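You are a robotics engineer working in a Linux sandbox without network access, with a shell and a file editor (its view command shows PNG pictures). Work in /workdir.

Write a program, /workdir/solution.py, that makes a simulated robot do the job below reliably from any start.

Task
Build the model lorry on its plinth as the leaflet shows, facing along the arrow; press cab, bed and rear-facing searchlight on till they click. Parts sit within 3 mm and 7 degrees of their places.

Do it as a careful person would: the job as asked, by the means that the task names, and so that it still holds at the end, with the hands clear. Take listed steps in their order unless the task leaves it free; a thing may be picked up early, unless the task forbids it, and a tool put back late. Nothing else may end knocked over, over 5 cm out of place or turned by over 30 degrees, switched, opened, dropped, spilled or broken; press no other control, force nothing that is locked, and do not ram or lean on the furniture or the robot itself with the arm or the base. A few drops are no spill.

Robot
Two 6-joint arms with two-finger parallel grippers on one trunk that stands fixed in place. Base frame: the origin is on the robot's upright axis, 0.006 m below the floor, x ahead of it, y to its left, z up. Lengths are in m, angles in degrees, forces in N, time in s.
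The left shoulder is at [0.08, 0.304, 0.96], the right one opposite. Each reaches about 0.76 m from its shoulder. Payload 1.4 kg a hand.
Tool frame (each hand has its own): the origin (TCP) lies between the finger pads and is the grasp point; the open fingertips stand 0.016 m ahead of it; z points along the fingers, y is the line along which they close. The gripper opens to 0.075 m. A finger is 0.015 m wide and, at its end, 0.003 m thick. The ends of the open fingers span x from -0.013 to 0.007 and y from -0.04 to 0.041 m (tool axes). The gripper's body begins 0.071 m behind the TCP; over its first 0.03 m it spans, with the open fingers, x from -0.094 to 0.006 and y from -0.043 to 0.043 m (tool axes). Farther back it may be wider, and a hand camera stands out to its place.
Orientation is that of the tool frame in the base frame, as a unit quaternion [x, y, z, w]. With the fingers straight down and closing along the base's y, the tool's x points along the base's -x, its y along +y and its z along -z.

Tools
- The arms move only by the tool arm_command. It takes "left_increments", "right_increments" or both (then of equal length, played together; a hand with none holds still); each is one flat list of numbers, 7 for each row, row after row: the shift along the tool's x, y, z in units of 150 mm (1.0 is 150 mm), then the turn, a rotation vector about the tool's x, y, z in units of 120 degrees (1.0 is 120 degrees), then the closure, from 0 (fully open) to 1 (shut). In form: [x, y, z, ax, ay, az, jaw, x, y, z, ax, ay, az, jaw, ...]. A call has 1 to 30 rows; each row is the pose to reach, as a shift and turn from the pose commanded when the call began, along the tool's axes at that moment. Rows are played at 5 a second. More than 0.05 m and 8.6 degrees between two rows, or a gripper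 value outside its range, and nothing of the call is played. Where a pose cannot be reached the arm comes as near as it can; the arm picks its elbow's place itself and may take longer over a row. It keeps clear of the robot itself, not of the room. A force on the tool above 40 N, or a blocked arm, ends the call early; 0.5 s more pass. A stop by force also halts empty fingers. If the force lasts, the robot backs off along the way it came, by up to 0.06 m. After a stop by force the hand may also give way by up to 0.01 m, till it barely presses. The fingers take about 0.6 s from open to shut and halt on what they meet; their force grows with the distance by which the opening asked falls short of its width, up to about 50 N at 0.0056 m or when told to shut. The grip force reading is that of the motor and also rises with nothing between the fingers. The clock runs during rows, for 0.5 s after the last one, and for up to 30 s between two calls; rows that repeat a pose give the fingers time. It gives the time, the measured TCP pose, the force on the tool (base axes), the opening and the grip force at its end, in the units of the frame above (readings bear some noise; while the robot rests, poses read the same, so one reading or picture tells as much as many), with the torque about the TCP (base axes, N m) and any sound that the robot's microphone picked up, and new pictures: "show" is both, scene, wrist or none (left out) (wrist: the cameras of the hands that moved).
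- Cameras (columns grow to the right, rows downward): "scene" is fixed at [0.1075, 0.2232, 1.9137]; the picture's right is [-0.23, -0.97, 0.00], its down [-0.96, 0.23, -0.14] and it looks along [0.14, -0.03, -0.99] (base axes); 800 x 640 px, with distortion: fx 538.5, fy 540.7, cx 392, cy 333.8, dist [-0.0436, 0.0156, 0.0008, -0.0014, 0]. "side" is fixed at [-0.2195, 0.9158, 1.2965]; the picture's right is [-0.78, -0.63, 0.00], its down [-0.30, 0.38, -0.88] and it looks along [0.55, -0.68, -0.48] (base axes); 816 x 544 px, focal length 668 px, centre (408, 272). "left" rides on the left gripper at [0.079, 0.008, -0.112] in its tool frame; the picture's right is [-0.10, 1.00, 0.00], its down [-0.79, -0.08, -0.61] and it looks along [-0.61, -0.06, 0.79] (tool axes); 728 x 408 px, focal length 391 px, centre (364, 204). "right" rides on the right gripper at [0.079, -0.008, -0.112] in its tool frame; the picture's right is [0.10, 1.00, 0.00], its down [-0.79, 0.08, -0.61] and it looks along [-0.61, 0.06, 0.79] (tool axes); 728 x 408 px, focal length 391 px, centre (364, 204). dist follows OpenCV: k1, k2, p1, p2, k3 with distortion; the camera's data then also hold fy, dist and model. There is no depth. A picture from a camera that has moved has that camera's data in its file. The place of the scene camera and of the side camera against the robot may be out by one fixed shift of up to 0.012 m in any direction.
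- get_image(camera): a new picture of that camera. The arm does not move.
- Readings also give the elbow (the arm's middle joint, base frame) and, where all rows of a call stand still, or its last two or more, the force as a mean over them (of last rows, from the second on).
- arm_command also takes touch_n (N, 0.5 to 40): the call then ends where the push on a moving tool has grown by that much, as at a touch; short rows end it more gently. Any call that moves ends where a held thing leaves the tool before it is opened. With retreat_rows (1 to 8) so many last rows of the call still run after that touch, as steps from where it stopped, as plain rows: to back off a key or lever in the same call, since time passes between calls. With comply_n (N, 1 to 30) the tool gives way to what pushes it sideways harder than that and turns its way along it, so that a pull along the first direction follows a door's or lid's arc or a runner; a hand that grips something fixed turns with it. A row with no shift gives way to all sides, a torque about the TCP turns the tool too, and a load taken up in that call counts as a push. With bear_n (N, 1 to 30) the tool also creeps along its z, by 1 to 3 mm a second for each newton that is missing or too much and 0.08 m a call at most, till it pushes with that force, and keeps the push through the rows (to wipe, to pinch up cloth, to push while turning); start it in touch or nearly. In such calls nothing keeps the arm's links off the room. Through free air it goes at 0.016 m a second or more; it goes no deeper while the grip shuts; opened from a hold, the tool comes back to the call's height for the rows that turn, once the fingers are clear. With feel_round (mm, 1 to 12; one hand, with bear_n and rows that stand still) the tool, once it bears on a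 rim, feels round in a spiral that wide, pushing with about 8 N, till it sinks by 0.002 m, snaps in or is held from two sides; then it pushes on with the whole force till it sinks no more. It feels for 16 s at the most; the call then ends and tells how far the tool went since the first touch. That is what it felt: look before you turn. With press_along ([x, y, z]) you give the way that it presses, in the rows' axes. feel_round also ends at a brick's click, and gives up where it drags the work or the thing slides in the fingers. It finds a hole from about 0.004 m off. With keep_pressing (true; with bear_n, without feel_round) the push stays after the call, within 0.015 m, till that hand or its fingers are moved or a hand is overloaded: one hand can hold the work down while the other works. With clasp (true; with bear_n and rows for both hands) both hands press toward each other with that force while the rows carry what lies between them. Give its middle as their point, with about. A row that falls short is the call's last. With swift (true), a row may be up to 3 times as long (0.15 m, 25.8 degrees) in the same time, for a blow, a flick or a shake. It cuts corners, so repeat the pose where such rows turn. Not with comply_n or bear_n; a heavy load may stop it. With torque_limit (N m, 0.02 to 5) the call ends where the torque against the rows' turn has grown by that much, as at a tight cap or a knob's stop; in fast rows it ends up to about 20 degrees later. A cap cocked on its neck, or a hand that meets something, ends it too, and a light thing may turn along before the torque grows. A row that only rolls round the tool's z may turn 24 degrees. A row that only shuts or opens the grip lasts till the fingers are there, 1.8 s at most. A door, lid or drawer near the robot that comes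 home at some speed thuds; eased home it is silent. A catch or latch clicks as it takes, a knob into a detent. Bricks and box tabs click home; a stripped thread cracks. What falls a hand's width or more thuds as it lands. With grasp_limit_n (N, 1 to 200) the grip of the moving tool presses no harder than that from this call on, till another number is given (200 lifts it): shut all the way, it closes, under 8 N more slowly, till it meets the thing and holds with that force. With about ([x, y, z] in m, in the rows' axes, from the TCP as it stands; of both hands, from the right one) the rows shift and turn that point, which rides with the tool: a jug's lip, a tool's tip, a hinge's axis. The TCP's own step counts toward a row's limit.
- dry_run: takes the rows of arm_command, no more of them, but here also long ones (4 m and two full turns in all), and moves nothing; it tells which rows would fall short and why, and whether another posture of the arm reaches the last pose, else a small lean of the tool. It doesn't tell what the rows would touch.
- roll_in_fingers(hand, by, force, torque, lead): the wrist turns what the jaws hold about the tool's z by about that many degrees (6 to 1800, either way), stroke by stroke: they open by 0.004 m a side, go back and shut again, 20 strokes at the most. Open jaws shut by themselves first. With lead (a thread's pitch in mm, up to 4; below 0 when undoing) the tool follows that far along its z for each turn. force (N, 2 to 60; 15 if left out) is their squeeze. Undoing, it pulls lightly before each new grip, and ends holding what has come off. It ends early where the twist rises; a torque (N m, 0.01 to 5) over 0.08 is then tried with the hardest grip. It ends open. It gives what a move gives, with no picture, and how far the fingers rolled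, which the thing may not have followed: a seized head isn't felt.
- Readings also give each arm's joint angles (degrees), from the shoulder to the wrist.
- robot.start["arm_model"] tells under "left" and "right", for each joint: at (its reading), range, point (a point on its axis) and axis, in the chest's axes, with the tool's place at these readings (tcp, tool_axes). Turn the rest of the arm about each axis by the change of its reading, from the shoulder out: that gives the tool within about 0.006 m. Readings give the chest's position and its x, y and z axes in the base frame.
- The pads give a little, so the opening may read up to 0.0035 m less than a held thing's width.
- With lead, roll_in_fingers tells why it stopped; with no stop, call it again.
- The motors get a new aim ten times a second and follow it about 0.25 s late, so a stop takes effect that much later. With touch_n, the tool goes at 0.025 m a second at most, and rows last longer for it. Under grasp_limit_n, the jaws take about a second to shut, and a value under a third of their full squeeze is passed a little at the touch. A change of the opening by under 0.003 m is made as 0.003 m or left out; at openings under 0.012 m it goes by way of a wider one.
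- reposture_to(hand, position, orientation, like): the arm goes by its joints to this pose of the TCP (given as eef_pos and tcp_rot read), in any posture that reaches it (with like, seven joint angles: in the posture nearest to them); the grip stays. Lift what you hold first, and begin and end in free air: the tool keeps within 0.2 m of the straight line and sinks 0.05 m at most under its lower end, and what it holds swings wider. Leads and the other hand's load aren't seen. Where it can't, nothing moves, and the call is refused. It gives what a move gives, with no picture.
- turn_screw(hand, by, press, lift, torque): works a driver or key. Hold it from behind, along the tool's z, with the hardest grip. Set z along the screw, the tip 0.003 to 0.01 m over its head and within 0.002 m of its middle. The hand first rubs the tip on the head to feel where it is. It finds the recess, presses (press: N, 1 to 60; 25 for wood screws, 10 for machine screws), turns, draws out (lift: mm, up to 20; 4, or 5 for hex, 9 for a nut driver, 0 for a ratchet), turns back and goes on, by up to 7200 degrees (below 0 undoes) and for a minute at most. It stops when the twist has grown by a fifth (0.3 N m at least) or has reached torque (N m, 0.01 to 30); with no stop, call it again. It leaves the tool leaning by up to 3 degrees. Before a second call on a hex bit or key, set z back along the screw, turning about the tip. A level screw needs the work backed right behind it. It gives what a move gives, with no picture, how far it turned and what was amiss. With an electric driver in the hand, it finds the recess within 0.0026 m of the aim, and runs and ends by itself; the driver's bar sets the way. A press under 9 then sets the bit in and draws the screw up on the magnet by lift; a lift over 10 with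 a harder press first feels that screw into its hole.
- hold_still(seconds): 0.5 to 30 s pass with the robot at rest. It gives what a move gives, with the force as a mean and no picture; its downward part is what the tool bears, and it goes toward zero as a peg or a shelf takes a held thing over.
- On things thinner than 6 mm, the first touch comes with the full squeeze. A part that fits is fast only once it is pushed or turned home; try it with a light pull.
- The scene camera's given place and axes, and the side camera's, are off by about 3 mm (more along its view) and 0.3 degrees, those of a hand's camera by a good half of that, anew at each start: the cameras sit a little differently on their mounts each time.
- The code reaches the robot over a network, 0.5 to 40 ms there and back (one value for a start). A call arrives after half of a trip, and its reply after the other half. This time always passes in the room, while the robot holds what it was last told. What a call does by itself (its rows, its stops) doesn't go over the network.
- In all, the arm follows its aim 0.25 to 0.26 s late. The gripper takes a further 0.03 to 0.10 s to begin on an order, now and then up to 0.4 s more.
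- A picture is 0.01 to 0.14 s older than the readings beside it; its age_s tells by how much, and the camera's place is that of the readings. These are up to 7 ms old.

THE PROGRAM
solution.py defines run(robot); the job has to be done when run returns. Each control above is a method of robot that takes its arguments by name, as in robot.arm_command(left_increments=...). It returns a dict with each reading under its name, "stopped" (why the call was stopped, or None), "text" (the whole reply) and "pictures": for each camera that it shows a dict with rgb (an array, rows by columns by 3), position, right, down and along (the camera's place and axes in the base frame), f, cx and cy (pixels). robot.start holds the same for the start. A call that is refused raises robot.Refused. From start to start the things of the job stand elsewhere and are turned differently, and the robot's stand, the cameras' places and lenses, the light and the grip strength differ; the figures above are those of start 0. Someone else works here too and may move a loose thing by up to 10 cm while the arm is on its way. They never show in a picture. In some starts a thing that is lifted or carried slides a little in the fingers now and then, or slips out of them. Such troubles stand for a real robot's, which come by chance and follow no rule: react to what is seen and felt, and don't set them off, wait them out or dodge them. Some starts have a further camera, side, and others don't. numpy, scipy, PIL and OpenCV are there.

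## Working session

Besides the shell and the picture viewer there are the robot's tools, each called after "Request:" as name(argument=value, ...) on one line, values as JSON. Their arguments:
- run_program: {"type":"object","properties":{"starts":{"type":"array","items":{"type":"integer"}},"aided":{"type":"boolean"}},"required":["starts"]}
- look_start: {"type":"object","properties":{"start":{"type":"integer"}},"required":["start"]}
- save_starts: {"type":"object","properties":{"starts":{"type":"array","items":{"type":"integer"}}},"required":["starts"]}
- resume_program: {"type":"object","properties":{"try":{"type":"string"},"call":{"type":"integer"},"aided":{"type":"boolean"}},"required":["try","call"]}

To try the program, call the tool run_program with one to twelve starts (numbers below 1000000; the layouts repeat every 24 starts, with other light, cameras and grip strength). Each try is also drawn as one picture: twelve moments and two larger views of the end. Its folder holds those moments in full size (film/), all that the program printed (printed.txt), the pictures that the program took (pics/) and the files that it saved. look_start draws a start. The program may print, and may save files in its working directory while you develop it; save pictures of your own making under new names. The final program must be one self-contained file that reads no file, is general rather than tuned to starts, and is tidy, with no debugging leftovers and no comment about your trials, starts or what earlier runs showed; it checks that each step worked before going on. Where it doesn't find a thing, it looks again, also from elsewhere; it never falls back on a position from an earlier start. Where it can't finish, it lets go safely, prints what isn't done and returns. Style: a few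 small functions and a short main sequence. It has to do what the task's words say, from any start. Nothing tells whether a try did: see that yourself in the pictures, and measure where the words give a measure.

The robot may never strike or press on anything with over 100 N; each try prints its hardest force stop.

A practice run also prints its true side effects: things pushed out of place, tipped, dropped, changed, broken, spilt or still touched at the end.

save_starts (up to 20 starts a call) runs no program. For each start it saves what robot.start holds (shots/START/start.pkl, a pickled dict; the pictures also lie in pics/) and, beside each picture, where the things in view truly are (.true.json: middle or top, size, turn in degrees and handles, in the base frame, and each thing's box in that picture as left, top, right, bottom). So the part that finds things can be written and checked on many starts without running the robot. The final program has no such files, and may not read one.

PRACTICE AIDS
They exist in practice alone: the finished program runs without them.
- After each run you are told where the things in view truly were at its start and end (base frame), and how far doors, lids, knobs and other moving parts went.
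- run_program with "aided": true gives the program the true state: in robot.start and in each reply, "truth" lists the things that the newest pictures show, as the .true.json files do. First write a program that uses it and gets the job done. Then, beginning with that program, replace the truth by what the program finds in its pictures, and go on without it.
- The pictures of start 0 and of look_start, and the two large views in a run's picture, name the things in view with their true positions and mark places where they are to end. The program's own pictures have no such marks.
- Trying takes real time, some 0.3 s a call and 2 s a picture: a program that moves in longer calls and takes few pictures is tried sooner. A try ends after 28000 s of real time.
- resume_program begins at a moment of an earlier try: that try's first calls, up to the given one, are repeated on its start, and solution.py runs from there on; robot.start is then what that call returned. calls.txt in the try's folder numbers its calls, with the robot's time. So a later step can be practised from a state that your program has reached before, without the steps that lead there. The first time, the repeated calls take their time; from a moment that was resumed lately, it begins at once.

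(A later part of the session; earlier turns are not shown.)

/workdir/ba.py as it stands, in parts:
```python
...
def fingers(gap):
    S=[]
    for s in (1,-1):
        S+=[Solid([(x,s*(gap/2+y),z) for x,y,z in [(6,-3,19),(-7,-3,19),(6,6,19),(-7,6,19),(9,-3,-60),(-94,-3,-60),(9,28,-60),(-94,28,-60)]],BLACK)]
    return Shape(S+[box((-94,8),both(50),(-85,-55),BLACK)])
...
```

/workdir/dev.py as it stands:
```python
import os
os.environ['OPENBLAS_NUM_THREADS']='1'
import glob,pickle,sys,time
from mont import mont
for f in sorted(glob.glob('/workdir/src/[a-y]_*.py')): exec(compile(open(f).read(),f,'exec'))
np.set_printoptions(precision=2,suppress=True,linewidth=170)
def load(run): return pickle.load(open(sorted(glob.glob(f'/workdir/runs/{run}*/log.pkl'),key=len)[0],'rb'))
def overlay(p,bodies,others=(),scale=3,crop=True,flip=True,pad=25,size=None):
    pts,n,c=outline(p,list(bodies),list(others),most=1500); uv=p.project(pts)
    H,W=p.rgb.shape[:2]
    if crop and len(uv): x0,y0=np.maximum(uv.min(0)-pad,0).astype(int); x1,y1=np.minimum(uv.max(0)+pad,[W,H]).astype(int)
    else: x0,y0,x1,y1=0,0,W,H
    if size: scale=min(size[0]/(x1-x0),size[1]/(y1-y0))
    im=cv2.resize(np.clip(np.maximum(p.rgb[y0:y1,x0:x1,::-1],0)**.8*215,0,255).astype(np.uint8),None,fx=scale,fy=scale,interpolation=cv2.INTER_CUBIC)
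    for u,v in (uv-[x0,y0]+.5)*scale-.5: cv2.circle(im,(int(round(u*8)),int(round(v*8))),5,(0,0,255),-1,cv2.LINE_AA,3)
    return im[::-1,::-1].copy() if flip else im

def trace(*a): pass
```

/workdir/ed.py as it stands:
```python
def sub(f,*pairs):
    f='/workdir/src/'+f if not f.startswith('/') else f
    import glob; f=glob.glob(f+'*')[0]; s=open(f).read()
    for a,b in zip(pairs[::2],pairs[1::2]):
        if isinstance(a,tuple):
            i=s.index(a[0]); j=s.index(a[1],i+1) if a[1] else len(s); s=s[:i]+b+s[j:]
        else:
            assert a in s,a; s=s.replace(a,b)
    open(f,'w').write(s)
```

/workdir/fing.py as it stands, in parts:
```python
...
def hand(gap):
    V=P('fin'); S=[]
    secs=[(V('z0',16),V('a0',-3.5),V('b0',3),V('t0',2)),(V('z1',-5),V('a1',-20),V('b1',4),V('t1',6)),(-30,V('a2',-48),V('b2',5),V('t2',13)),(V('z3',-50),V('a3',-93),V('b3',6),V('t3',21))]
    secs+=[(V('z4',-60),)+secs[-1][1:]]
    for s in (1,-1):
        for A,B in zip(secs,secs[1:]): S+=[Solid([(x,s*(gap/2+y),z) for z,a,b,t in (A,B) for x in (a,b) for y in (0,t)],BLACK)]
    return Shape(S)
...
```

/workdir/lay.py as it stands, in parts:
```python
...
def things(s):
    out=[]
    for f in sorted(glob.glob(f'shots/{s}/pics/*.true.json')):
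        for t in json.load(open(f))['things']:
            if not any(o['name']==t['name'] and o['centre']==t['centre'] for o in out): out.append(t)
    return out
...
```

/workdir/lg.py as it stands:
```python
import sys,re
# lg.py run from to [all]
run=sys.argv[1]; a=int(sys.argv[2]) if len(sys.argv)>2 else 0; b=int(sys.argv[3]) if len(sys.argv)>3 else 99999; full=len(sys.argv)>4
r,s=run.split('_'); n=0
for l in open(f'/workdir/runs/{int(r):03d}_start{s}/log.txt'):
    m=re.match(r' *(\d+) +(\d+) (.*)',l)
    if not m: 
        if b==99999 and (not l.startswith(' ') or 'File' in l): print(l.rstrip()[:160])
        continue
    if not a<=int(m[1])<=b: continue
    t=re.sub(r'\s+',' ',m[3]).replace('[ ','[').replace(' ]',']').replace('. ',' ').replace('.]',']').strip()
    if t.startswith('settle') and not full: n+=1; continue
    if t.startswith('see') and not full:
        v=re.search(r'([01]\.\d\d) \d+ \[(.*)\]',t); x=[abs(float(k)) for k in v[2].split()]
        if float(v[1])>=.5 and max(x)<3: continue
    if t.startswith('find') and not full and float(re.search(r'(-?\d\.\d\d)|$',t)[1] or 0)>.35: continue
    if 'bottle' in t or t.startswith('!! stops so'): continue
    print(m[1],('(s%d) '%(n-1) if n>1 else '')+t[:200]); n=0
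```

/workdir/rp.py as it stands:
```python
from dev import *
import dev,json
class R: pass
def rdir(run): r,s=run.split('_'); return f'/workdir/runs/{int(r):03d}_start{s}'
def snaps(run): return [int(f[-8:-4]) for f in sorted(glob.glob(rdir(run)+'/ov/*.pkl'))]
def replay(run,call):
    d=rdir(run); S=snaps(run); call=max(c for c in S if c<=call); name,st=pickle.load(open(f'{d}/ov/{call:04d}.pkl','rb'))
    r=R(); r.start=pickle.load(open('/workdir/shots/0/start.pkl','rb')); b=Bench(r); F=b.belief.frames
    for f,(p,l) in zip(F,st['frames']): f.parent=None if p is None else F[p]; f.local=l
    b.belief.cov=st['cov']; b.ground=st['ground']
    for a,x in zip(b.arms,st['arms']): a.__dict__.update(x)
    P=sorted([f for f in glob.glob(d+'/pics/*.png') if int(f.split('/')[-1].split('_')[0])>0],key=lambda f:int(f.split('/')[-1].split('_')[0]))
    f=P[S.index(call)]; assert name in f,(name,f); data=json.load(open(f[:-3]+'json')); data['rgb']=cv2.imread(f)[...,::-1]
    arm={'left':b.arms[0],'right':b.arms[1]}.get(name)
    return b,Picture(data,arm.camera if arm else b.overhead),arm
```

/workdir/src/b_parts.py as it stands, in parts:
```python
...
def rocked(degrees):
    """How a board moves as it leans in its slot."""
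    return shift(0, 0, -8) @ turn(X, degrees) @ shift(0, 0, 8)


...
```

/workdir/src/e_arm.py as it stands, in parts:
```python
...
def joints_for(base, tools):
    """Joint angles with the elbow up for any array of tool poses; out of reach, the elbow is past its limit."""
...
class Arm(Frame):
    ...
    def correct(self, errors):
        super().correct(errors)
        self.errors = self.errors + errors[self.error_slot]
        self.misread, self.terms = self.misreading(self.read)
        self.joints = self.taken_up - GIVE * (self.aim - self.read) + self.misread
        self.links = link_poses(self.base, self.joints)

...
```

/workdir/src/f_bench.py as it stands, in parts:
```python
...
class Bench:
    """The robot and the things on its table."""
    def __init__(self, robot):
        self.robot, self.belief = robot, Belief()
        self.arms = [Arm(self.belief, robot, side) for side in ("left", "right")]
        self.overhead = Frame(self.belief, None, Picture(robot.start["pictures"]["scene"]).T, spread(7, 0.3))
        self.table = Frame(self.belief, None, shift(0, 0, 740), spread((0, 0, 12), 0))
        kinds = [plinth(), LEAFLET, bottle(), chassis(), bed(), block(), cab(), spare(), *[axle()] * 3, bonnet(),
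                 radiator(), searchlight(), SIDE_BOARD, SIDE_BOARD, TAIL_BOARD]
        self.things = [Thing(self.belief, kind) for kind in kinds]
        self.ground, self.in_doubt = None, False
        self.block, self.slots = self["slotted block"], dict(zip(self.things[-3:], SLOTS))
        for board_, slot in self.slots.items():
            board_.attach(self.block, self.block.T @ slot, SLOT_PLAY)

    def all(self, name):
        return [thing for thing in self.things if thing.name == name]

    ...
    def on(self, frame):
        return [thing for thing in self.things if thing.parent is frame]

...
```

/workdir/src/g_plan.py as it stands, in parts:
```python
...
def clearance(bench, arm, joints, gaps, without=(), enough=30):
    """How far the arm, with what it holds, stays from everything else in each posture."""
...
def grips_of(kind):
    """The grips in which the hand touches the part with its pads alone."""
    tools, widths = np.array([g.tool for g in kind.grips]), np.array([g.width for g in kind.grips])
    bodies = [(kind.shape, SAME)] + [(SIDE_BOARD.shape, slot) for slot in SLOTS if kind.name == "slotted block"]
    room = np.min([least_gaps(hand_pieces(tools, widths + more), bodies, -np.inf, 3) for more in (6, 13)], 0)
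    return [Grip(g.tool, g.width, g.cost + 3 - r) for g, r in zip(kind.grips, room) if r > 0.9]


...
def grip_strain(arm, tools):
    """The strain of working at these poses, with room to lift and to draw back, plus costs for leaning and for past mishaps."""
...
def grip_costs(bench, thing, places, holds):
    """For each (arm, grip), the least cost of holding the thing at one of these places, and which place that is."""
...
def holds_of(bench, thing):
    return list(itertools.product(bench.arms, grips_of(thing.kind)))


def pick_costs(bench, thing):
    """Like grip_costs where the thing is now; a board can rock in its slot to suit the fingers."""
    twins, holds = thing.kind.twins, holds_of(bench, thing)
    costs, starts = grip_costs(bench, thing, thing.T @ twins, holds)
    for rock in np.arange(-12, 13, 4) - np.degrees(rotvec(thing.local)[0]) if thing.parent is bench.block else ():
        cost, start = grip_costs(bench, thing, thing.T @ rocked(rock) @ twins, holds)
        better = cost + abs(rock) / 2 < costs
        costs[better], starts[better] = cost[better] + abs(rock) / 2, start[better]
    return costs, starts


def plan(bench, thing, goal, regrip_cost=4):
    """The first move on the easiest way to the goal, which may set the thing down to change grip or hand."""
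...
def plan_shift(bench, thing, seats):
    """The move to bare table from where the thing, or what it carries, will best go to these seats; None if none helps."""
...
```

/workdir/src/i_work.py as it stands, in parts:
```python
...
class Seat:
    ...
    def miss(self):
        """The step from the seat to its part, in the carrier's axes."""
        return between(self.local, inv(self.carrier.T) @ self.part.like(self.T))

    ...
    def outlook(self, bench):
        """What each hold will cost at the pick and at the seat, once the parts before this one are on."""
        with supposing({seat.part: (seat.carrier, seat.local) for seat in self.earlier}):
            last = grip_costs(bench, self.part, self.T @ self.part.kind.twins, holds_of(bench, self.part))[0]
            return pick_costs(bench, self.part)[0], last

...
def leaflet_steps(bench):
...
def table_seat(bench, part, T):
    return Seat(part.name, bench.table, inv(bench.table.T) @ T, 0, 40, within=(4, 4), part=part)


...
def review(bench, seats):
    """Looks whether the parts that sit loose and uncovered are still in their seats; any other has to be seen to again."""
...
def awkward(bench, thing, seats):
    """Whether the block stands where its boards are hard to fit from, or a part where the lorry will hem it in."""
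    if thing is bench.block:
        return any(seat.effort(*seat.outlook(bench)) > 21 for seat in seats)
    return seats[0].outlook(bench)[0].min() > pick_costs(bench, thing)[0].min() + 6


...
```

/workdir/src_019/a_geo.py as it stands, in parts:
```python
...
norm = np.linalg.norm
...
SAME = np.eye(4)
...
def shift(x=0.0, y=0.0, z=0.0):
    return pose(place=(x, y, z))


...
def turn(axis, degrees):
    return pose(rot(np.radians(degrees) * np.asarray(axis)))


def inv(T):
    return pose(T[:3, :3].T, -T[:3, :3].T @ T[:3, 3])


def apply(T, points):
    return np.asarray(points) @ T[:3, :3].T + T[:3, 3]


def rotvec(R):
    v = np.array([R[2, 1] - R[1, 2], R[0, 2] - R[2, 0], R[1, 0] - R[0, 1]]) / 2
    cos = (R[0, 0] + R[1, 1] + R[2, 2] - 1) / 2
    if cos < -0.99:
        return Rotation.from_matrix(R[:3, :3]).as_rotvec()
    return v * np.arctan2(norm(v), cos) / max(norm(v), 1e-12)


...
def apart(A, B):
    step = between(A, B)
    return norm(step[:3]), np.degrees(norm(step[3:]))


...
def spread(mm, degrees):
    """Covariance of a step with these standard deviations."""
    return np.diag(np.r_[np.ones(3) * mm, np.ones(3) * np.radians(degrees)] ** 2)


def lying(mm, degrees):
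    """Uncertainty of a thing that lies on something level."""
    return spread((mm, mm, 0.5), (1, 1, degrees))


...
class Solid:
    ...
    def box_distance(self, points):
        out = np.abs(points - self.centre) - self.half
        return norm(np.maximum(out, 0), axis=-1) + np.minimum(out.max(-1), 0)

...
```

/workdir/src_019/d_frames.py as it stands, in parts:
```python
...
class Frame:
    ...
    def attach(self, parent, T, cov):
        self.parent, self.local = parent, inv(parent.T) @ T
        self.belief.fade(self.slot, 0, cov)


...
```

```bash
cd /workdir && cat > w4.py <<'EOF'
import dev
from dev import *
from lay import things
class R: pass
G=[]
dev.trace=lambda k,*a:G.append(a)
NM={'chassis':'lorry chassis','bed':'lorry bed','cab':'lorry cab','bonnet':'lorry bonnet','radiator':'model radiator'}
DB=pickle.load(open('db.pkl','rb')); ERR=[x['errors'] for v in DB.values() for x in v if x['run']>'017']
START=pickle.load(open('shots/0/start.pkl','rb'))
def world(s,seed=0,extra=(0,0)):
    r=R(); r.start=START; b=Bench(r); D=[x for x in DB[s%24] if x['T'][1] is not None] or DB[s%24]; D=D[-1]; TT={x['name']:np.array(x['centre'])*1000 for x in things(s)}
    for t,T in zip(b.things[:-3],D['T']):
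        if T is not None: t.attach(b.table,b.table.T@T,lying(1,1))
    d=np.median([TT[v]-b[k].centre for k,v in NM.items() if v in TT],0); b.table.local=shift(0,0,d[2])@b.table.local
    for t in b.on(b.table): t.local=shift(*d[:2]+extra,0)@t.local
    b.ground=ConvexHull(np.concatenate([t.corners for t in b.on(b.table)])[:,:2]).equations
    E=ERR[np.random.default_rng(s*100+seed).integers(len(ERR))]
    for a,e in zip(b.arms,E):
        a.errors=e; a.read=a.aim=a.taken_up=np.radians([105*a.outward,-15,115,72,0,0]); a.correct(np.zeros(len(b.belief.cov)))
    return b
EOF
cat > t4c.py <<'EOF'
from w4 import *
lean=lambda T:np.degrees(np.arccos(-T[2,2].clip(-1,1)))
def go(b,x,out):
    t=x.part
    for a in b.arms: a.caution=1
    o=''
    for k in range(10):
        try:
            m=plan(b,x); _,c,ch=G[-1]
            if not o.strip('.'): o+='%d'%c; c0=c
            o+=('H' if m.offer else '')+m.arm.side[0]+('*' if m.grip.width==9 else '')
            if m.final:
                tilt=min(apart(x.T@w,m.end)[1] for w in t.kind.twins)
                if c0>15 or '.' in o or 'H' in o or tilt>1: out.append('%s %s/%d'%(t.name[:3],o,lean(m.end@m.grip.tool)+.5)+('t%d'%(tilt+.5) if tilt>1 else ''))
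                break
            t.attach(b.table,m.end,lying(1,1))
        except Trouble as e:
            o+='.'
            if o.count('.')>=3: out.append(t.name[:3]+' FAIL%.0f,%.0f'%tuple(c.min() for c in x.outlook(b))); break
            for a in b.arms: a.caution*=.6
    t.attach(x.carrier,x.T,lying(1,1))
    for a in b.arms: a.caution=1
if __name__=='__main__':
  seed=int(sys.argv[1])
  for s in map(int,sys.argv[2:]):
    b=world(s,seed); out=[]; t0=time.time(); seats=leaflet_steps(b); bl=b.block; base=b['plinth']
    def sh(t,ss):
        if not awkward(b,t,ss): return
        m=plan_shift(b,t,ss); out.append('[%s %.0f %s]'%(t.name[:3],G[-1][1],m and '%d/%d'%apart(t.T,m.end)))
        if m: t.home=table_seat(b,t,t.T); t.attach(b.table,m.end,lying(1,1))
    for x in seats[4:]:
        if x.part.parent is b.table and base.shape.hull.box_distance(apply(inv(base.T),x.part.corners)).min()<60: sh(x.part,[x])
    for x in seats:
        if x is seats[9]: sh(bl,seats[9:12])
        go(b,x,out)
    if bl.home: go(b,bl.home,out)
    print(s,'%ds'%(time.time()-t0),' '.join(out),flush=True)
EOF
cat > /tmp/e.py <<'EOF'
from ed import sub
sub('g_','''def plan(bench, thing, goal, regrip_cost=4):
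    """The first move on the easiest way to the goal, which may set the thing down to change grip or hand."""
    twins, holds = thing.kind.twins, holds_of(bench, thing)
    (first, starts), (last, ends) = pick_costs(bench, thing), grip_costs(bench, thing, goal @ twins, holds)
''','''def plan(bench, seat, regrip_cost=4):
    """The first move on the easiest way to the seat, which may set its part down to change grip or hand."""
    thing, twins, holds = seat.part, seat.part.kind.twins, holds_of(bench, seat.part)
    (first, starts), (last, ends) = pick_costs(bench, thing), seat_costs(bench, seat)
''',('def pick_costs','def plan('),'''def rocking_costs(bench, thing, place, rocks):
    """Like grip_costs for every hold at one place, where the thing may be rocked by these angles to suit the hand."""
    twins, holds = thing.kind.twins, holds_of(bench, thing)
    costs, places = grip_costs(bench, thing, place @ twins, holds)
    for rock in rocks:
        cost, leaning = grip_costs(bench, thing, place @ rocked(rock) @ twins, holds)
        better = cost + abs(rock) / 2 < costs
        costs[better], places[better] = cost[better] + abs(rock) / 2, leaning[better]
    return costs, places


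def pick_costs(bench, thing):
    rocks = np.arange(-12, 13, 4) - np.degrees(rotvec(thing.local)[0]) if thing.parent is bench.block else ()
    return rocking_costs(bench, thing, thing.T, rocks)


def seat_costs(bench, seat):
    return rocking_costs(bench, seat.part, seat.T, (-12, -9, -6, -3, 3, 6, 9, 12) if "board" in seat.name else ())


''')
sub('i_','''            last = grip_costs(bench, self.part, self.T @ self.part.kind.twins, holds_of(bench, self.part))[0]
            return pick_costs(bench, self.part)[0], last
''','''            return pick_costs(bench, self.part)[0], seat_costs(bench, self)[0]
''','plan(bench, seat.part, seat.T)','plan(bench, seat)')
EOF
python3 - < /tmp/e.py
cat > all4.sh <<'EOF'
# all4.sh seed [starts]
s=$1; shift; V=${@:-$(cat variants.txt)}; echo $V | tr ' ' '\n' | xargs -P2 -n3 python3 t4c.py $s 2>&1 | sort -n
EOF
sed -i 's/abs(rock) \/ 2/price(rock)/g; s/def rocking_costs(bench, thing, place, rocks)/def rocking_costs(bench, thing, place, rocks, price=lambda r: abs(r) \/ 2)/; s/in seat.name else ())/in seat.name else (), lambda r: 1.5 * abs(r))/' src/g_plan.py
timeout 575 bash all4.sh 0 1010 27 1013 103 1063 104 1018 107 1067 109 133 1046 40 116 45 118 1079 7
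```

```text
7 101s cha 21lr/52 bon 25rl/37 rad 41rl*/45 cab 18rr/60 [slo 71 14/43] sid 26r/60t6 sea 21rr/60 slo 22r/46
27 121s cha 15ll/38 rad 16rl/8 bed 16rr/30 [slo 70 230/38] sid 29r/32t12 sea 23rl/45 slo 19r/45
40 117s rad 19rl/15 [slo 59 116/5] sid 20r/31t6 sea 23rr/53 slo 20r/45
45 14s axl FAILinf,2 cab 15rr/60
103 14s sea 20rr/52
104 12s rad 19rl/8 sea 20rr/45
107 16s rad 16rl/0 sea 18r/60
109 17s cha 23l/8 cab 24rr/60
116 16s rad 15rl/0 cab 18rr/60 sea 20lr/60
118 14s cha 20lr/52 rad 35rr/60 sea 18rr/52
133 145s cab FAILinf,2 [slo 58 248/92] sid 15l/40t3 slo 20r/46
1010 117s rad 18rl/15 cab 25rr/60 bed 16rr/30 spa 15l/44 [slo 71 145/55] sid 30r/32t12 slo 19r/45
1013 15s axl 17l/51 sea 19rr/22
1018 31s rad 18rl/15 cab 26rl/30 bed 18rr/37 [slo inf None] sid FAILinf,inf sid FAILinf,4 tai 32Hl/60 sea 38rrl/52
1046 23s bon 16rl/7 rad 16rl/0 cab 18rl/0 [slo inf None] sid .34r/61t12 sea 17rl/15
1063 13s sea 20rr/45
1067 14s rad 17rl/0 sea 19r/67
1079 28s axl 16l/61 cha FAIL2,inf bon 18r/44 rad FAILinf,8 cab 35rrr/45 [slo inf None] sid FAILinf,inf sid FAILinf,13 tai FAILinf,4 sea FAIL4,inf
```

```bash
cd /workdir && cat > /tmp/e.py <<'EOF'
from ed import sub
sub('g_',('def rocking_costs','def plan('),'''def easiest_costs(bench, thing, choices):
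    """Like grip_costs for every hold, over (place, extra cost) choices."""
    holds = holds_of(bench, thing)
    costs, places = map(np.array, zip(*[grip_costs(bench, thing, place @ thing.kind.twins, holds) for place, _ in choices]))
    costs += [[extra] for _, extra in choices]
    return costs.min(0), places[costs.argmin(0), np.arange(len(holds))]


def pick_costs(bench, thing):
    """The costs of the holds where the thing is now; a board can rock in its slot to suit the fingers."""
    rocks = np.arange(-12, 13, 4) - np.degrees(rotvec(thing.local)[0]) if thing.parent is bench.block else ()
    return easiest_costs(bench, thing, [(thing.T @ rocked(rock), abs(rock) / 2) for rock in (0, *rocks)])


def seat_costs(bench, seat):
    return easiest_costs(bench, seat.part, [(seat.T @ slant, 1.5 * apart(slant, SAME)[1]) for slant in seat.slants])


''')
sub('b_',('def rocked','def bottle'),'''def rocked(degrees, pivot=-8):
    """How a board moves as it leans in a slot."""
    return shift(0, 0, pivot) @ turn(X, degrees) @ shift(0, 0, -pivot)


''')
sub('i_','''pressed on at `button`.
''','''pressed on at `button`.
    A board may enter at a slant, and slides upright once it is let go.
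''','''        self.part, self.clicked, self.earlier = part, False, []
''','''        self.part, self.clicked, self.earlier = part, False, []
        self.slants = [rocked(angle, -12) for angle in range(-15, 16, 3)] if "board" in name else [SAME]
''','''    end = min(part.kind.twins, key=lambda twin: apart(seat.T @ twin, end)[1])
''','''    slant, twin = min(itertools.product(seat.slants, part.kind.twins), key=lambda way: apart(seat.T @ way[0] @ way[1], end)[1])
''','seat.T @ end @ inv(part.local)','seat.T @ slant @ twin @ inv(part.local)',
'''        if seat.clicked or seat.holds(2.5, 6) or (not seat.depth and (attempt or seat.miss[2] < 3)):''',
'''        entered = apart(slant, SAME)[1] > 1 and seat.miss[2] < seat.depth - 4 and norm(seat.miss[:2]) < 5
        if seat.clicked or entered or seat.holds(2.5, 6) or (not seat.depth and (attempt or seat.miss[2] < 3)):''',
'''    if loose:
        parts = [seat.part for seat in loose]
''','''    bench.in_doubt, parts = False, [seat.part for seat in loose]
    if loose:
''','''spread(1, 2))
    bench.in_doubt = False
''','''spread(1, 2))
''','''        review(bench, goal.earlier)
''','''        with contextlib.suppress(Trouble):
            review(bench, goal.earlier)
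''')
EOF
python3 - < /tmp/e.py
cat > /tmp/c.py <<'EOF'
from w4 import *
b=world(45); print([t.T[:3,3] for t in b.all('axle')])
for s,n in ((133,'cab'),(1018,'slotted block'),(1046,'slotted block'),(1079,'radiator'),(1079,'slotted block')):
    b=world(s); t=b[n]; print(s,n,t.centre,t.T[:3,0],t.T[:3,2],b['plinth'].T[:3,3])
    a=b.arms[1]; tools=np.array([t.T@g.tool for g in grips_of(t.kind)]); c=grip_strain(a,tools); ok=np.isfinite(c)
    print(' ',c[ok],[g.width for g,o in zip(grips_of(t.kind),ok) if o],np.degrees(np.arccos(-tools[ok,2,2])),clearance(b,a,joints_for(a.base,tools[ok]),[g.opening for g,o in zip(grips_of(t.kind),ok) if o],[t,*b.arms]) if ok.any() else '')
from rp import replay
b,p,arm=replay('23_49',1186); print(b['searchlight'].T,b['searchlight'].parent is b.table)
EOF
python3 - < /tmp/c.py; python3 lg.py 23_49 1170 1186 all | grep -v see
```

```text
[array([493.96, 502.23, 752.15]), array([524.15, 352.44, 752.04]), array([387.02, 218.73, 752.67])]
133 cab [ 743.   -245.39  770.92] [-0.02 -0.07 -1.  ] [-0.13 -0.99  0.08] [537.63 116.94 760.12]
  [4.91 5.03 5.94 7.09 8.42] [66.2, 66.2, 66.2, 66.2, 66.2] [52.14 59.61 67.08 74.55 82.03] [ -0.09  -4.94 -10.19 -31.27 -51.25]
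1018 slotted block [ 714.23 -248.38  756.62] [ 0.36 -0.93 -0.01] [ 0.01 -0.01  1.  ] [581.07  33.83 760.6 ]
  [3.14 3.83 4.72 5.81 7.09 8.6 ] [60, 60, 60, 60, 60, 60] [44.66 52.15 59.65 67.15 74.65 82.15] [ -2.19  -3.52 -14.62 -37.01 -58.69 -79.28]
1046 slotted block [ 583.03 -119.45  757.08] [-0.19 -0.98  0.01] [-0.02  0.02  1.  ] [505.4  191.49 761.62]
  [3.18 4.1  5.16 6.37 7.84] [60, 60, 60, 60, 60] [46.2 53.7 61.2 68.7 76.2] [ -2.58  -7.   -20.87 -43.14 -64.62]
1079 radiator [ 729.42 -592.07  768.92] [ 0.26 -0.97  0.  ] [-0.01 -0.    1.  ] [627.24 -68.62 759.79]
  [11.33 10.58] [9, 9] [75.61 83.11] [-47.41 -68.17]
1079 slotted block [ 743.41 -335.07  756.05] [ 0.19 -0.98 -0.02] [-0.02 -0.02  1.  ] [627.24 -68.62 759.79]
  [3.38 4.05 4.96 6.04 7.3  8.83] [60, 60, 60, 60, 60, 60] [46.15 53.65 61.15 68.64 76.14 83.64] [ -6.47  -8.44 -20.27 -42.55 -64.04 -84.37]
[[   0.01   -0.99   -0.15  451.12]
 [   0.88   -0.06    0.47 -188.89]
 [  -0.48   -0.14    0.87  851.86]
 [   0.      0.      0.      1.  ]] False
1171 DROPPED at row 29 of 55
1173 TROUBLE the held thing left the tool
1185 find s searchlight 0.25 0.24 0.23 [866.8 -74.2 756.2] [0.7 -0.7 0.1]
1186 TROUBLE no hand gets a view
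```

```bash
cd /workdir && ls && wc -l src/*.py && cat build.py && cat ed.py && cat all4.sh && cat t4c.py && cat w4.py
```

```text
all4.sh
an1.py
an10.py
an11.py
an12.py
an13.py
an2.py
an3.py
an4.py
an5.py
an6.py
an7.py
an8.py
an9.py
avg.py
ba.py
ba2.py
base0.py
bm.py
bm1.pkl
bm2.pkl
build.py
cal0.py
cal1.py
cal2.py
cal3.py
cal4.py
cal5.py
cal6.py
cal7.py
crop.py
db.pkl
dev.py
dims.json
dims2.json
ed.py
ex1.py
ex2.py
ex3.py
ex4.py
ex5.py
ex6.py
exp_drop.py
fing.py
fp.py
held.py
hv.py
ins.py
jd.py
k0.py
k1.py
lay.py
lf.py
lf2.py
lg.py
lv.py
mkbench.py
mkdb.py
mont.py
newfit.py
o1
o2
obs1.pkl
obs2.pkl
obs_14_0.pkl
obs_14_1.pkl
obs_14_14.pkl
obs_14_19.pkl
obs_14_2.pkl
obs_14_5.pkl
obs_14_8.pkl
obs_14_9.pkl
off.py
ortho.py
ov.py
pics
plot.py
pm.py
pm2.py
rp.py
runs
shots
show.py
sm.py
solution.py
src
src_013
src_014
src_015
src_018
src_019
stand.py
start0
sync.py
t1.py
t10.py
t11.py
t12.py
t13.py
t14.py
t15.py
t16.py
t17.py
t18.py
t19.py
t2.py
t20.py
t21.py
t3.py
t4.py
t4b.py
t4c.py
t5.py
t6.py
t7.py
t8.py
t9.py
tracer.py
v
variants.txt
views.py
vw.py
w4.py
x1.py
x2.py
x3.py
zv.py
   209 src/a_geo.py
   166 src/b_parts.py
   316 src/c_vision.py
   104 src/d_frames.py
   286 src/e_arm.py
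   117 src/f_bench.py
   346 src/g_plan.py
   161 src/h_look.py
   466 src/i_work.py
    11 src/z_main.py
  2182 total
import glob,sys,re
# build.py [experiment.py | final]
src=''.join(open(f).read() for f in sorted(glob.glob('/workdir/src/[a-z]_*.py')))
arg=sys.argv[1] if len(sys.argv)>1 else ''
if arg=='final': src=re.sub(r'^ *trace\(.*\n','',src,flags=re.M).rstrip()+'\n'
else: src+='\n\n'+(open(arg).read() if arg else '')+'\n\n'+open('/workdir/tracer.py').read()
compile(src,'s','exec'); open('/workdir/solution.py','w').write(src); print(src.count('\n'),'lines')
def sub(f,*pairs):
    f='/workdir/src/'+f if not f.startswith('/') else f
    import glob; f=glob.glob(f+'*')[0]; s=open(f).read()
    for a,b in zip(pairs[::2],pairs[1::2]):
        if isinstance(a,tuple):
            i=s.index(a[0]); j=s.index(a[1],i+1) if a[1] else len(s); s=s[:i]+b+s[j:]
        else:
            assert a in s,a; s=s.replace(a,b)
    open(f,'w').write(s)
# all4.sh seed [starts]
s=$1; shift; V=${@:-$(cat variants.txt)}; echo $V | tr ' ' '\n' | xargs -P2 -n3 python3 t4c.py $s 2>&1 | sort -n
from w4 import *
lean=lambda T:np.degrees(np.arccos(-T[2,2].clip(-1,1)))
def go(b,x,out):
    t=x.part
    for a in b.arms: a.caution=1
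    o=''
    for k in range(10):
        try:
            m=plan(b,x); _,c,ch=G[-1]
            if not o.strip('.'): o+='%d'%c; c0=c
            o+=('H' if m.offer else '')+m.arm.side[0]+('*' if m.grip.width==9 else '')
            if m.final:
                tilt=min(apart(x.T@w,m.end)[1] for w in t.kind.twins)
                if c0>15 or '.' in o or 'H' in o or tilt>1: out.append('%s %s/%d'%(t.name[:3],o,lean(m.end@m.grip.tool)+.5)+('t%d'%(tilt+.5) if tilt>1 else ''))
                break
            t.attach(b.table,m.end,lying(1,1))
        except Trouble as e:
            o+='.'
            if o.count('.')>=3: out.append(t.name[:3]+' FAIL%.0f,%.0f'%tuple(c.min() for c in x.outlook(b))); break
            for a in b.arms: a.caution*=.6
    t.attach(x.carrier,x.T,lying(1,1))
    for a in b.arms: a.caution=1
if __name__=='__main__':
  seed=int(sys.argv[1])
  for s in map(int,sys.argv[2:]):
    b=world(s,seed); out=[]; t0=time.time(); seats=leaflet_steps(b); bl=b.block; base=b['plinth']
    def sh(t,ss):
        if not awkward(b,t,ss): return
        m=plan_shift(b,t,ss); out.append('[%s %.0f %s]'%(t.name[:3],G[-1][1],m and '%d/%d'%apart(t.T,m.end)))
        if m: t.home=table_seat(b,t,t.T); t.attach(b.table,m.end,lying(1,1))
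    for x in seats[4:]:
        if x.part.parent is b.table and base.shape.hull.box_distance(apply(inv(base.T),x.part.corners)).min()<60: sh(x.part,[x])
    for x in seats:
        if x is seats[9]: sh(bl,seats[9:12])
        go(b,x,out)
    if bl.home: go(b,bl.home,out)
    print(s,'%ds'%(time.time()-t0),' '.join(out),flush=True)
import dev
from dev import *
from lay import things
class R: pass
G=[]
dev.trace=lambda k,*a:G.append(a)
NM={'chassis':'lorry chassis','bed':'lorry bed','cab':'lorry cab','bonnet':'lorry bonnet','radiator':'model radiator'}
DB=pickle.load(open('db.pkl','rb')); ERR=[x['errors'] for v in DB.values() for x in v if x['run']>'017']
START=pickle.load(open('shots/0/start.pkl','rb'))
def world(s,seed=0,extra=(0,0)):
    r=R(); r.start=START; b=Bench(r); D=[x for x in DB[s%24] if x['T'][1] is not None] or DB[s%24]; D=D[-1]; TT={x['name']:np.array(x['centre'])*1000 for x in things(s)}
    for t,T in zip(b.things[:-3],D['T']):
        if T is not None: t.attach(b.table,b.table.T@T,lying(1,1))
    d=np.median([TT[v]-b[k].centre for k,v in NM.items() if v in TT],0); b.table.local=shift(0,0,d[2])@b.table.local
    for t in b.on(b.table): t.local=shift(*d[:2]+extra,0)@t.local
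    b.ground=ConvexHull(np.concatenate([t.corners for t in b.on(b.table)])[:,:2]).equations
    E=ERR[np.random.default_rng(s*100+seed).integers(len(ERR))]
    for a,e in zip(b.arms,E):
        a.errors=e; a.read=a.aim=a.taken_up=np.radians([105*a.outward,-15,115,72,0,0]); a.correct(np.zeros(len(b.belief.cov)))
    return b
```

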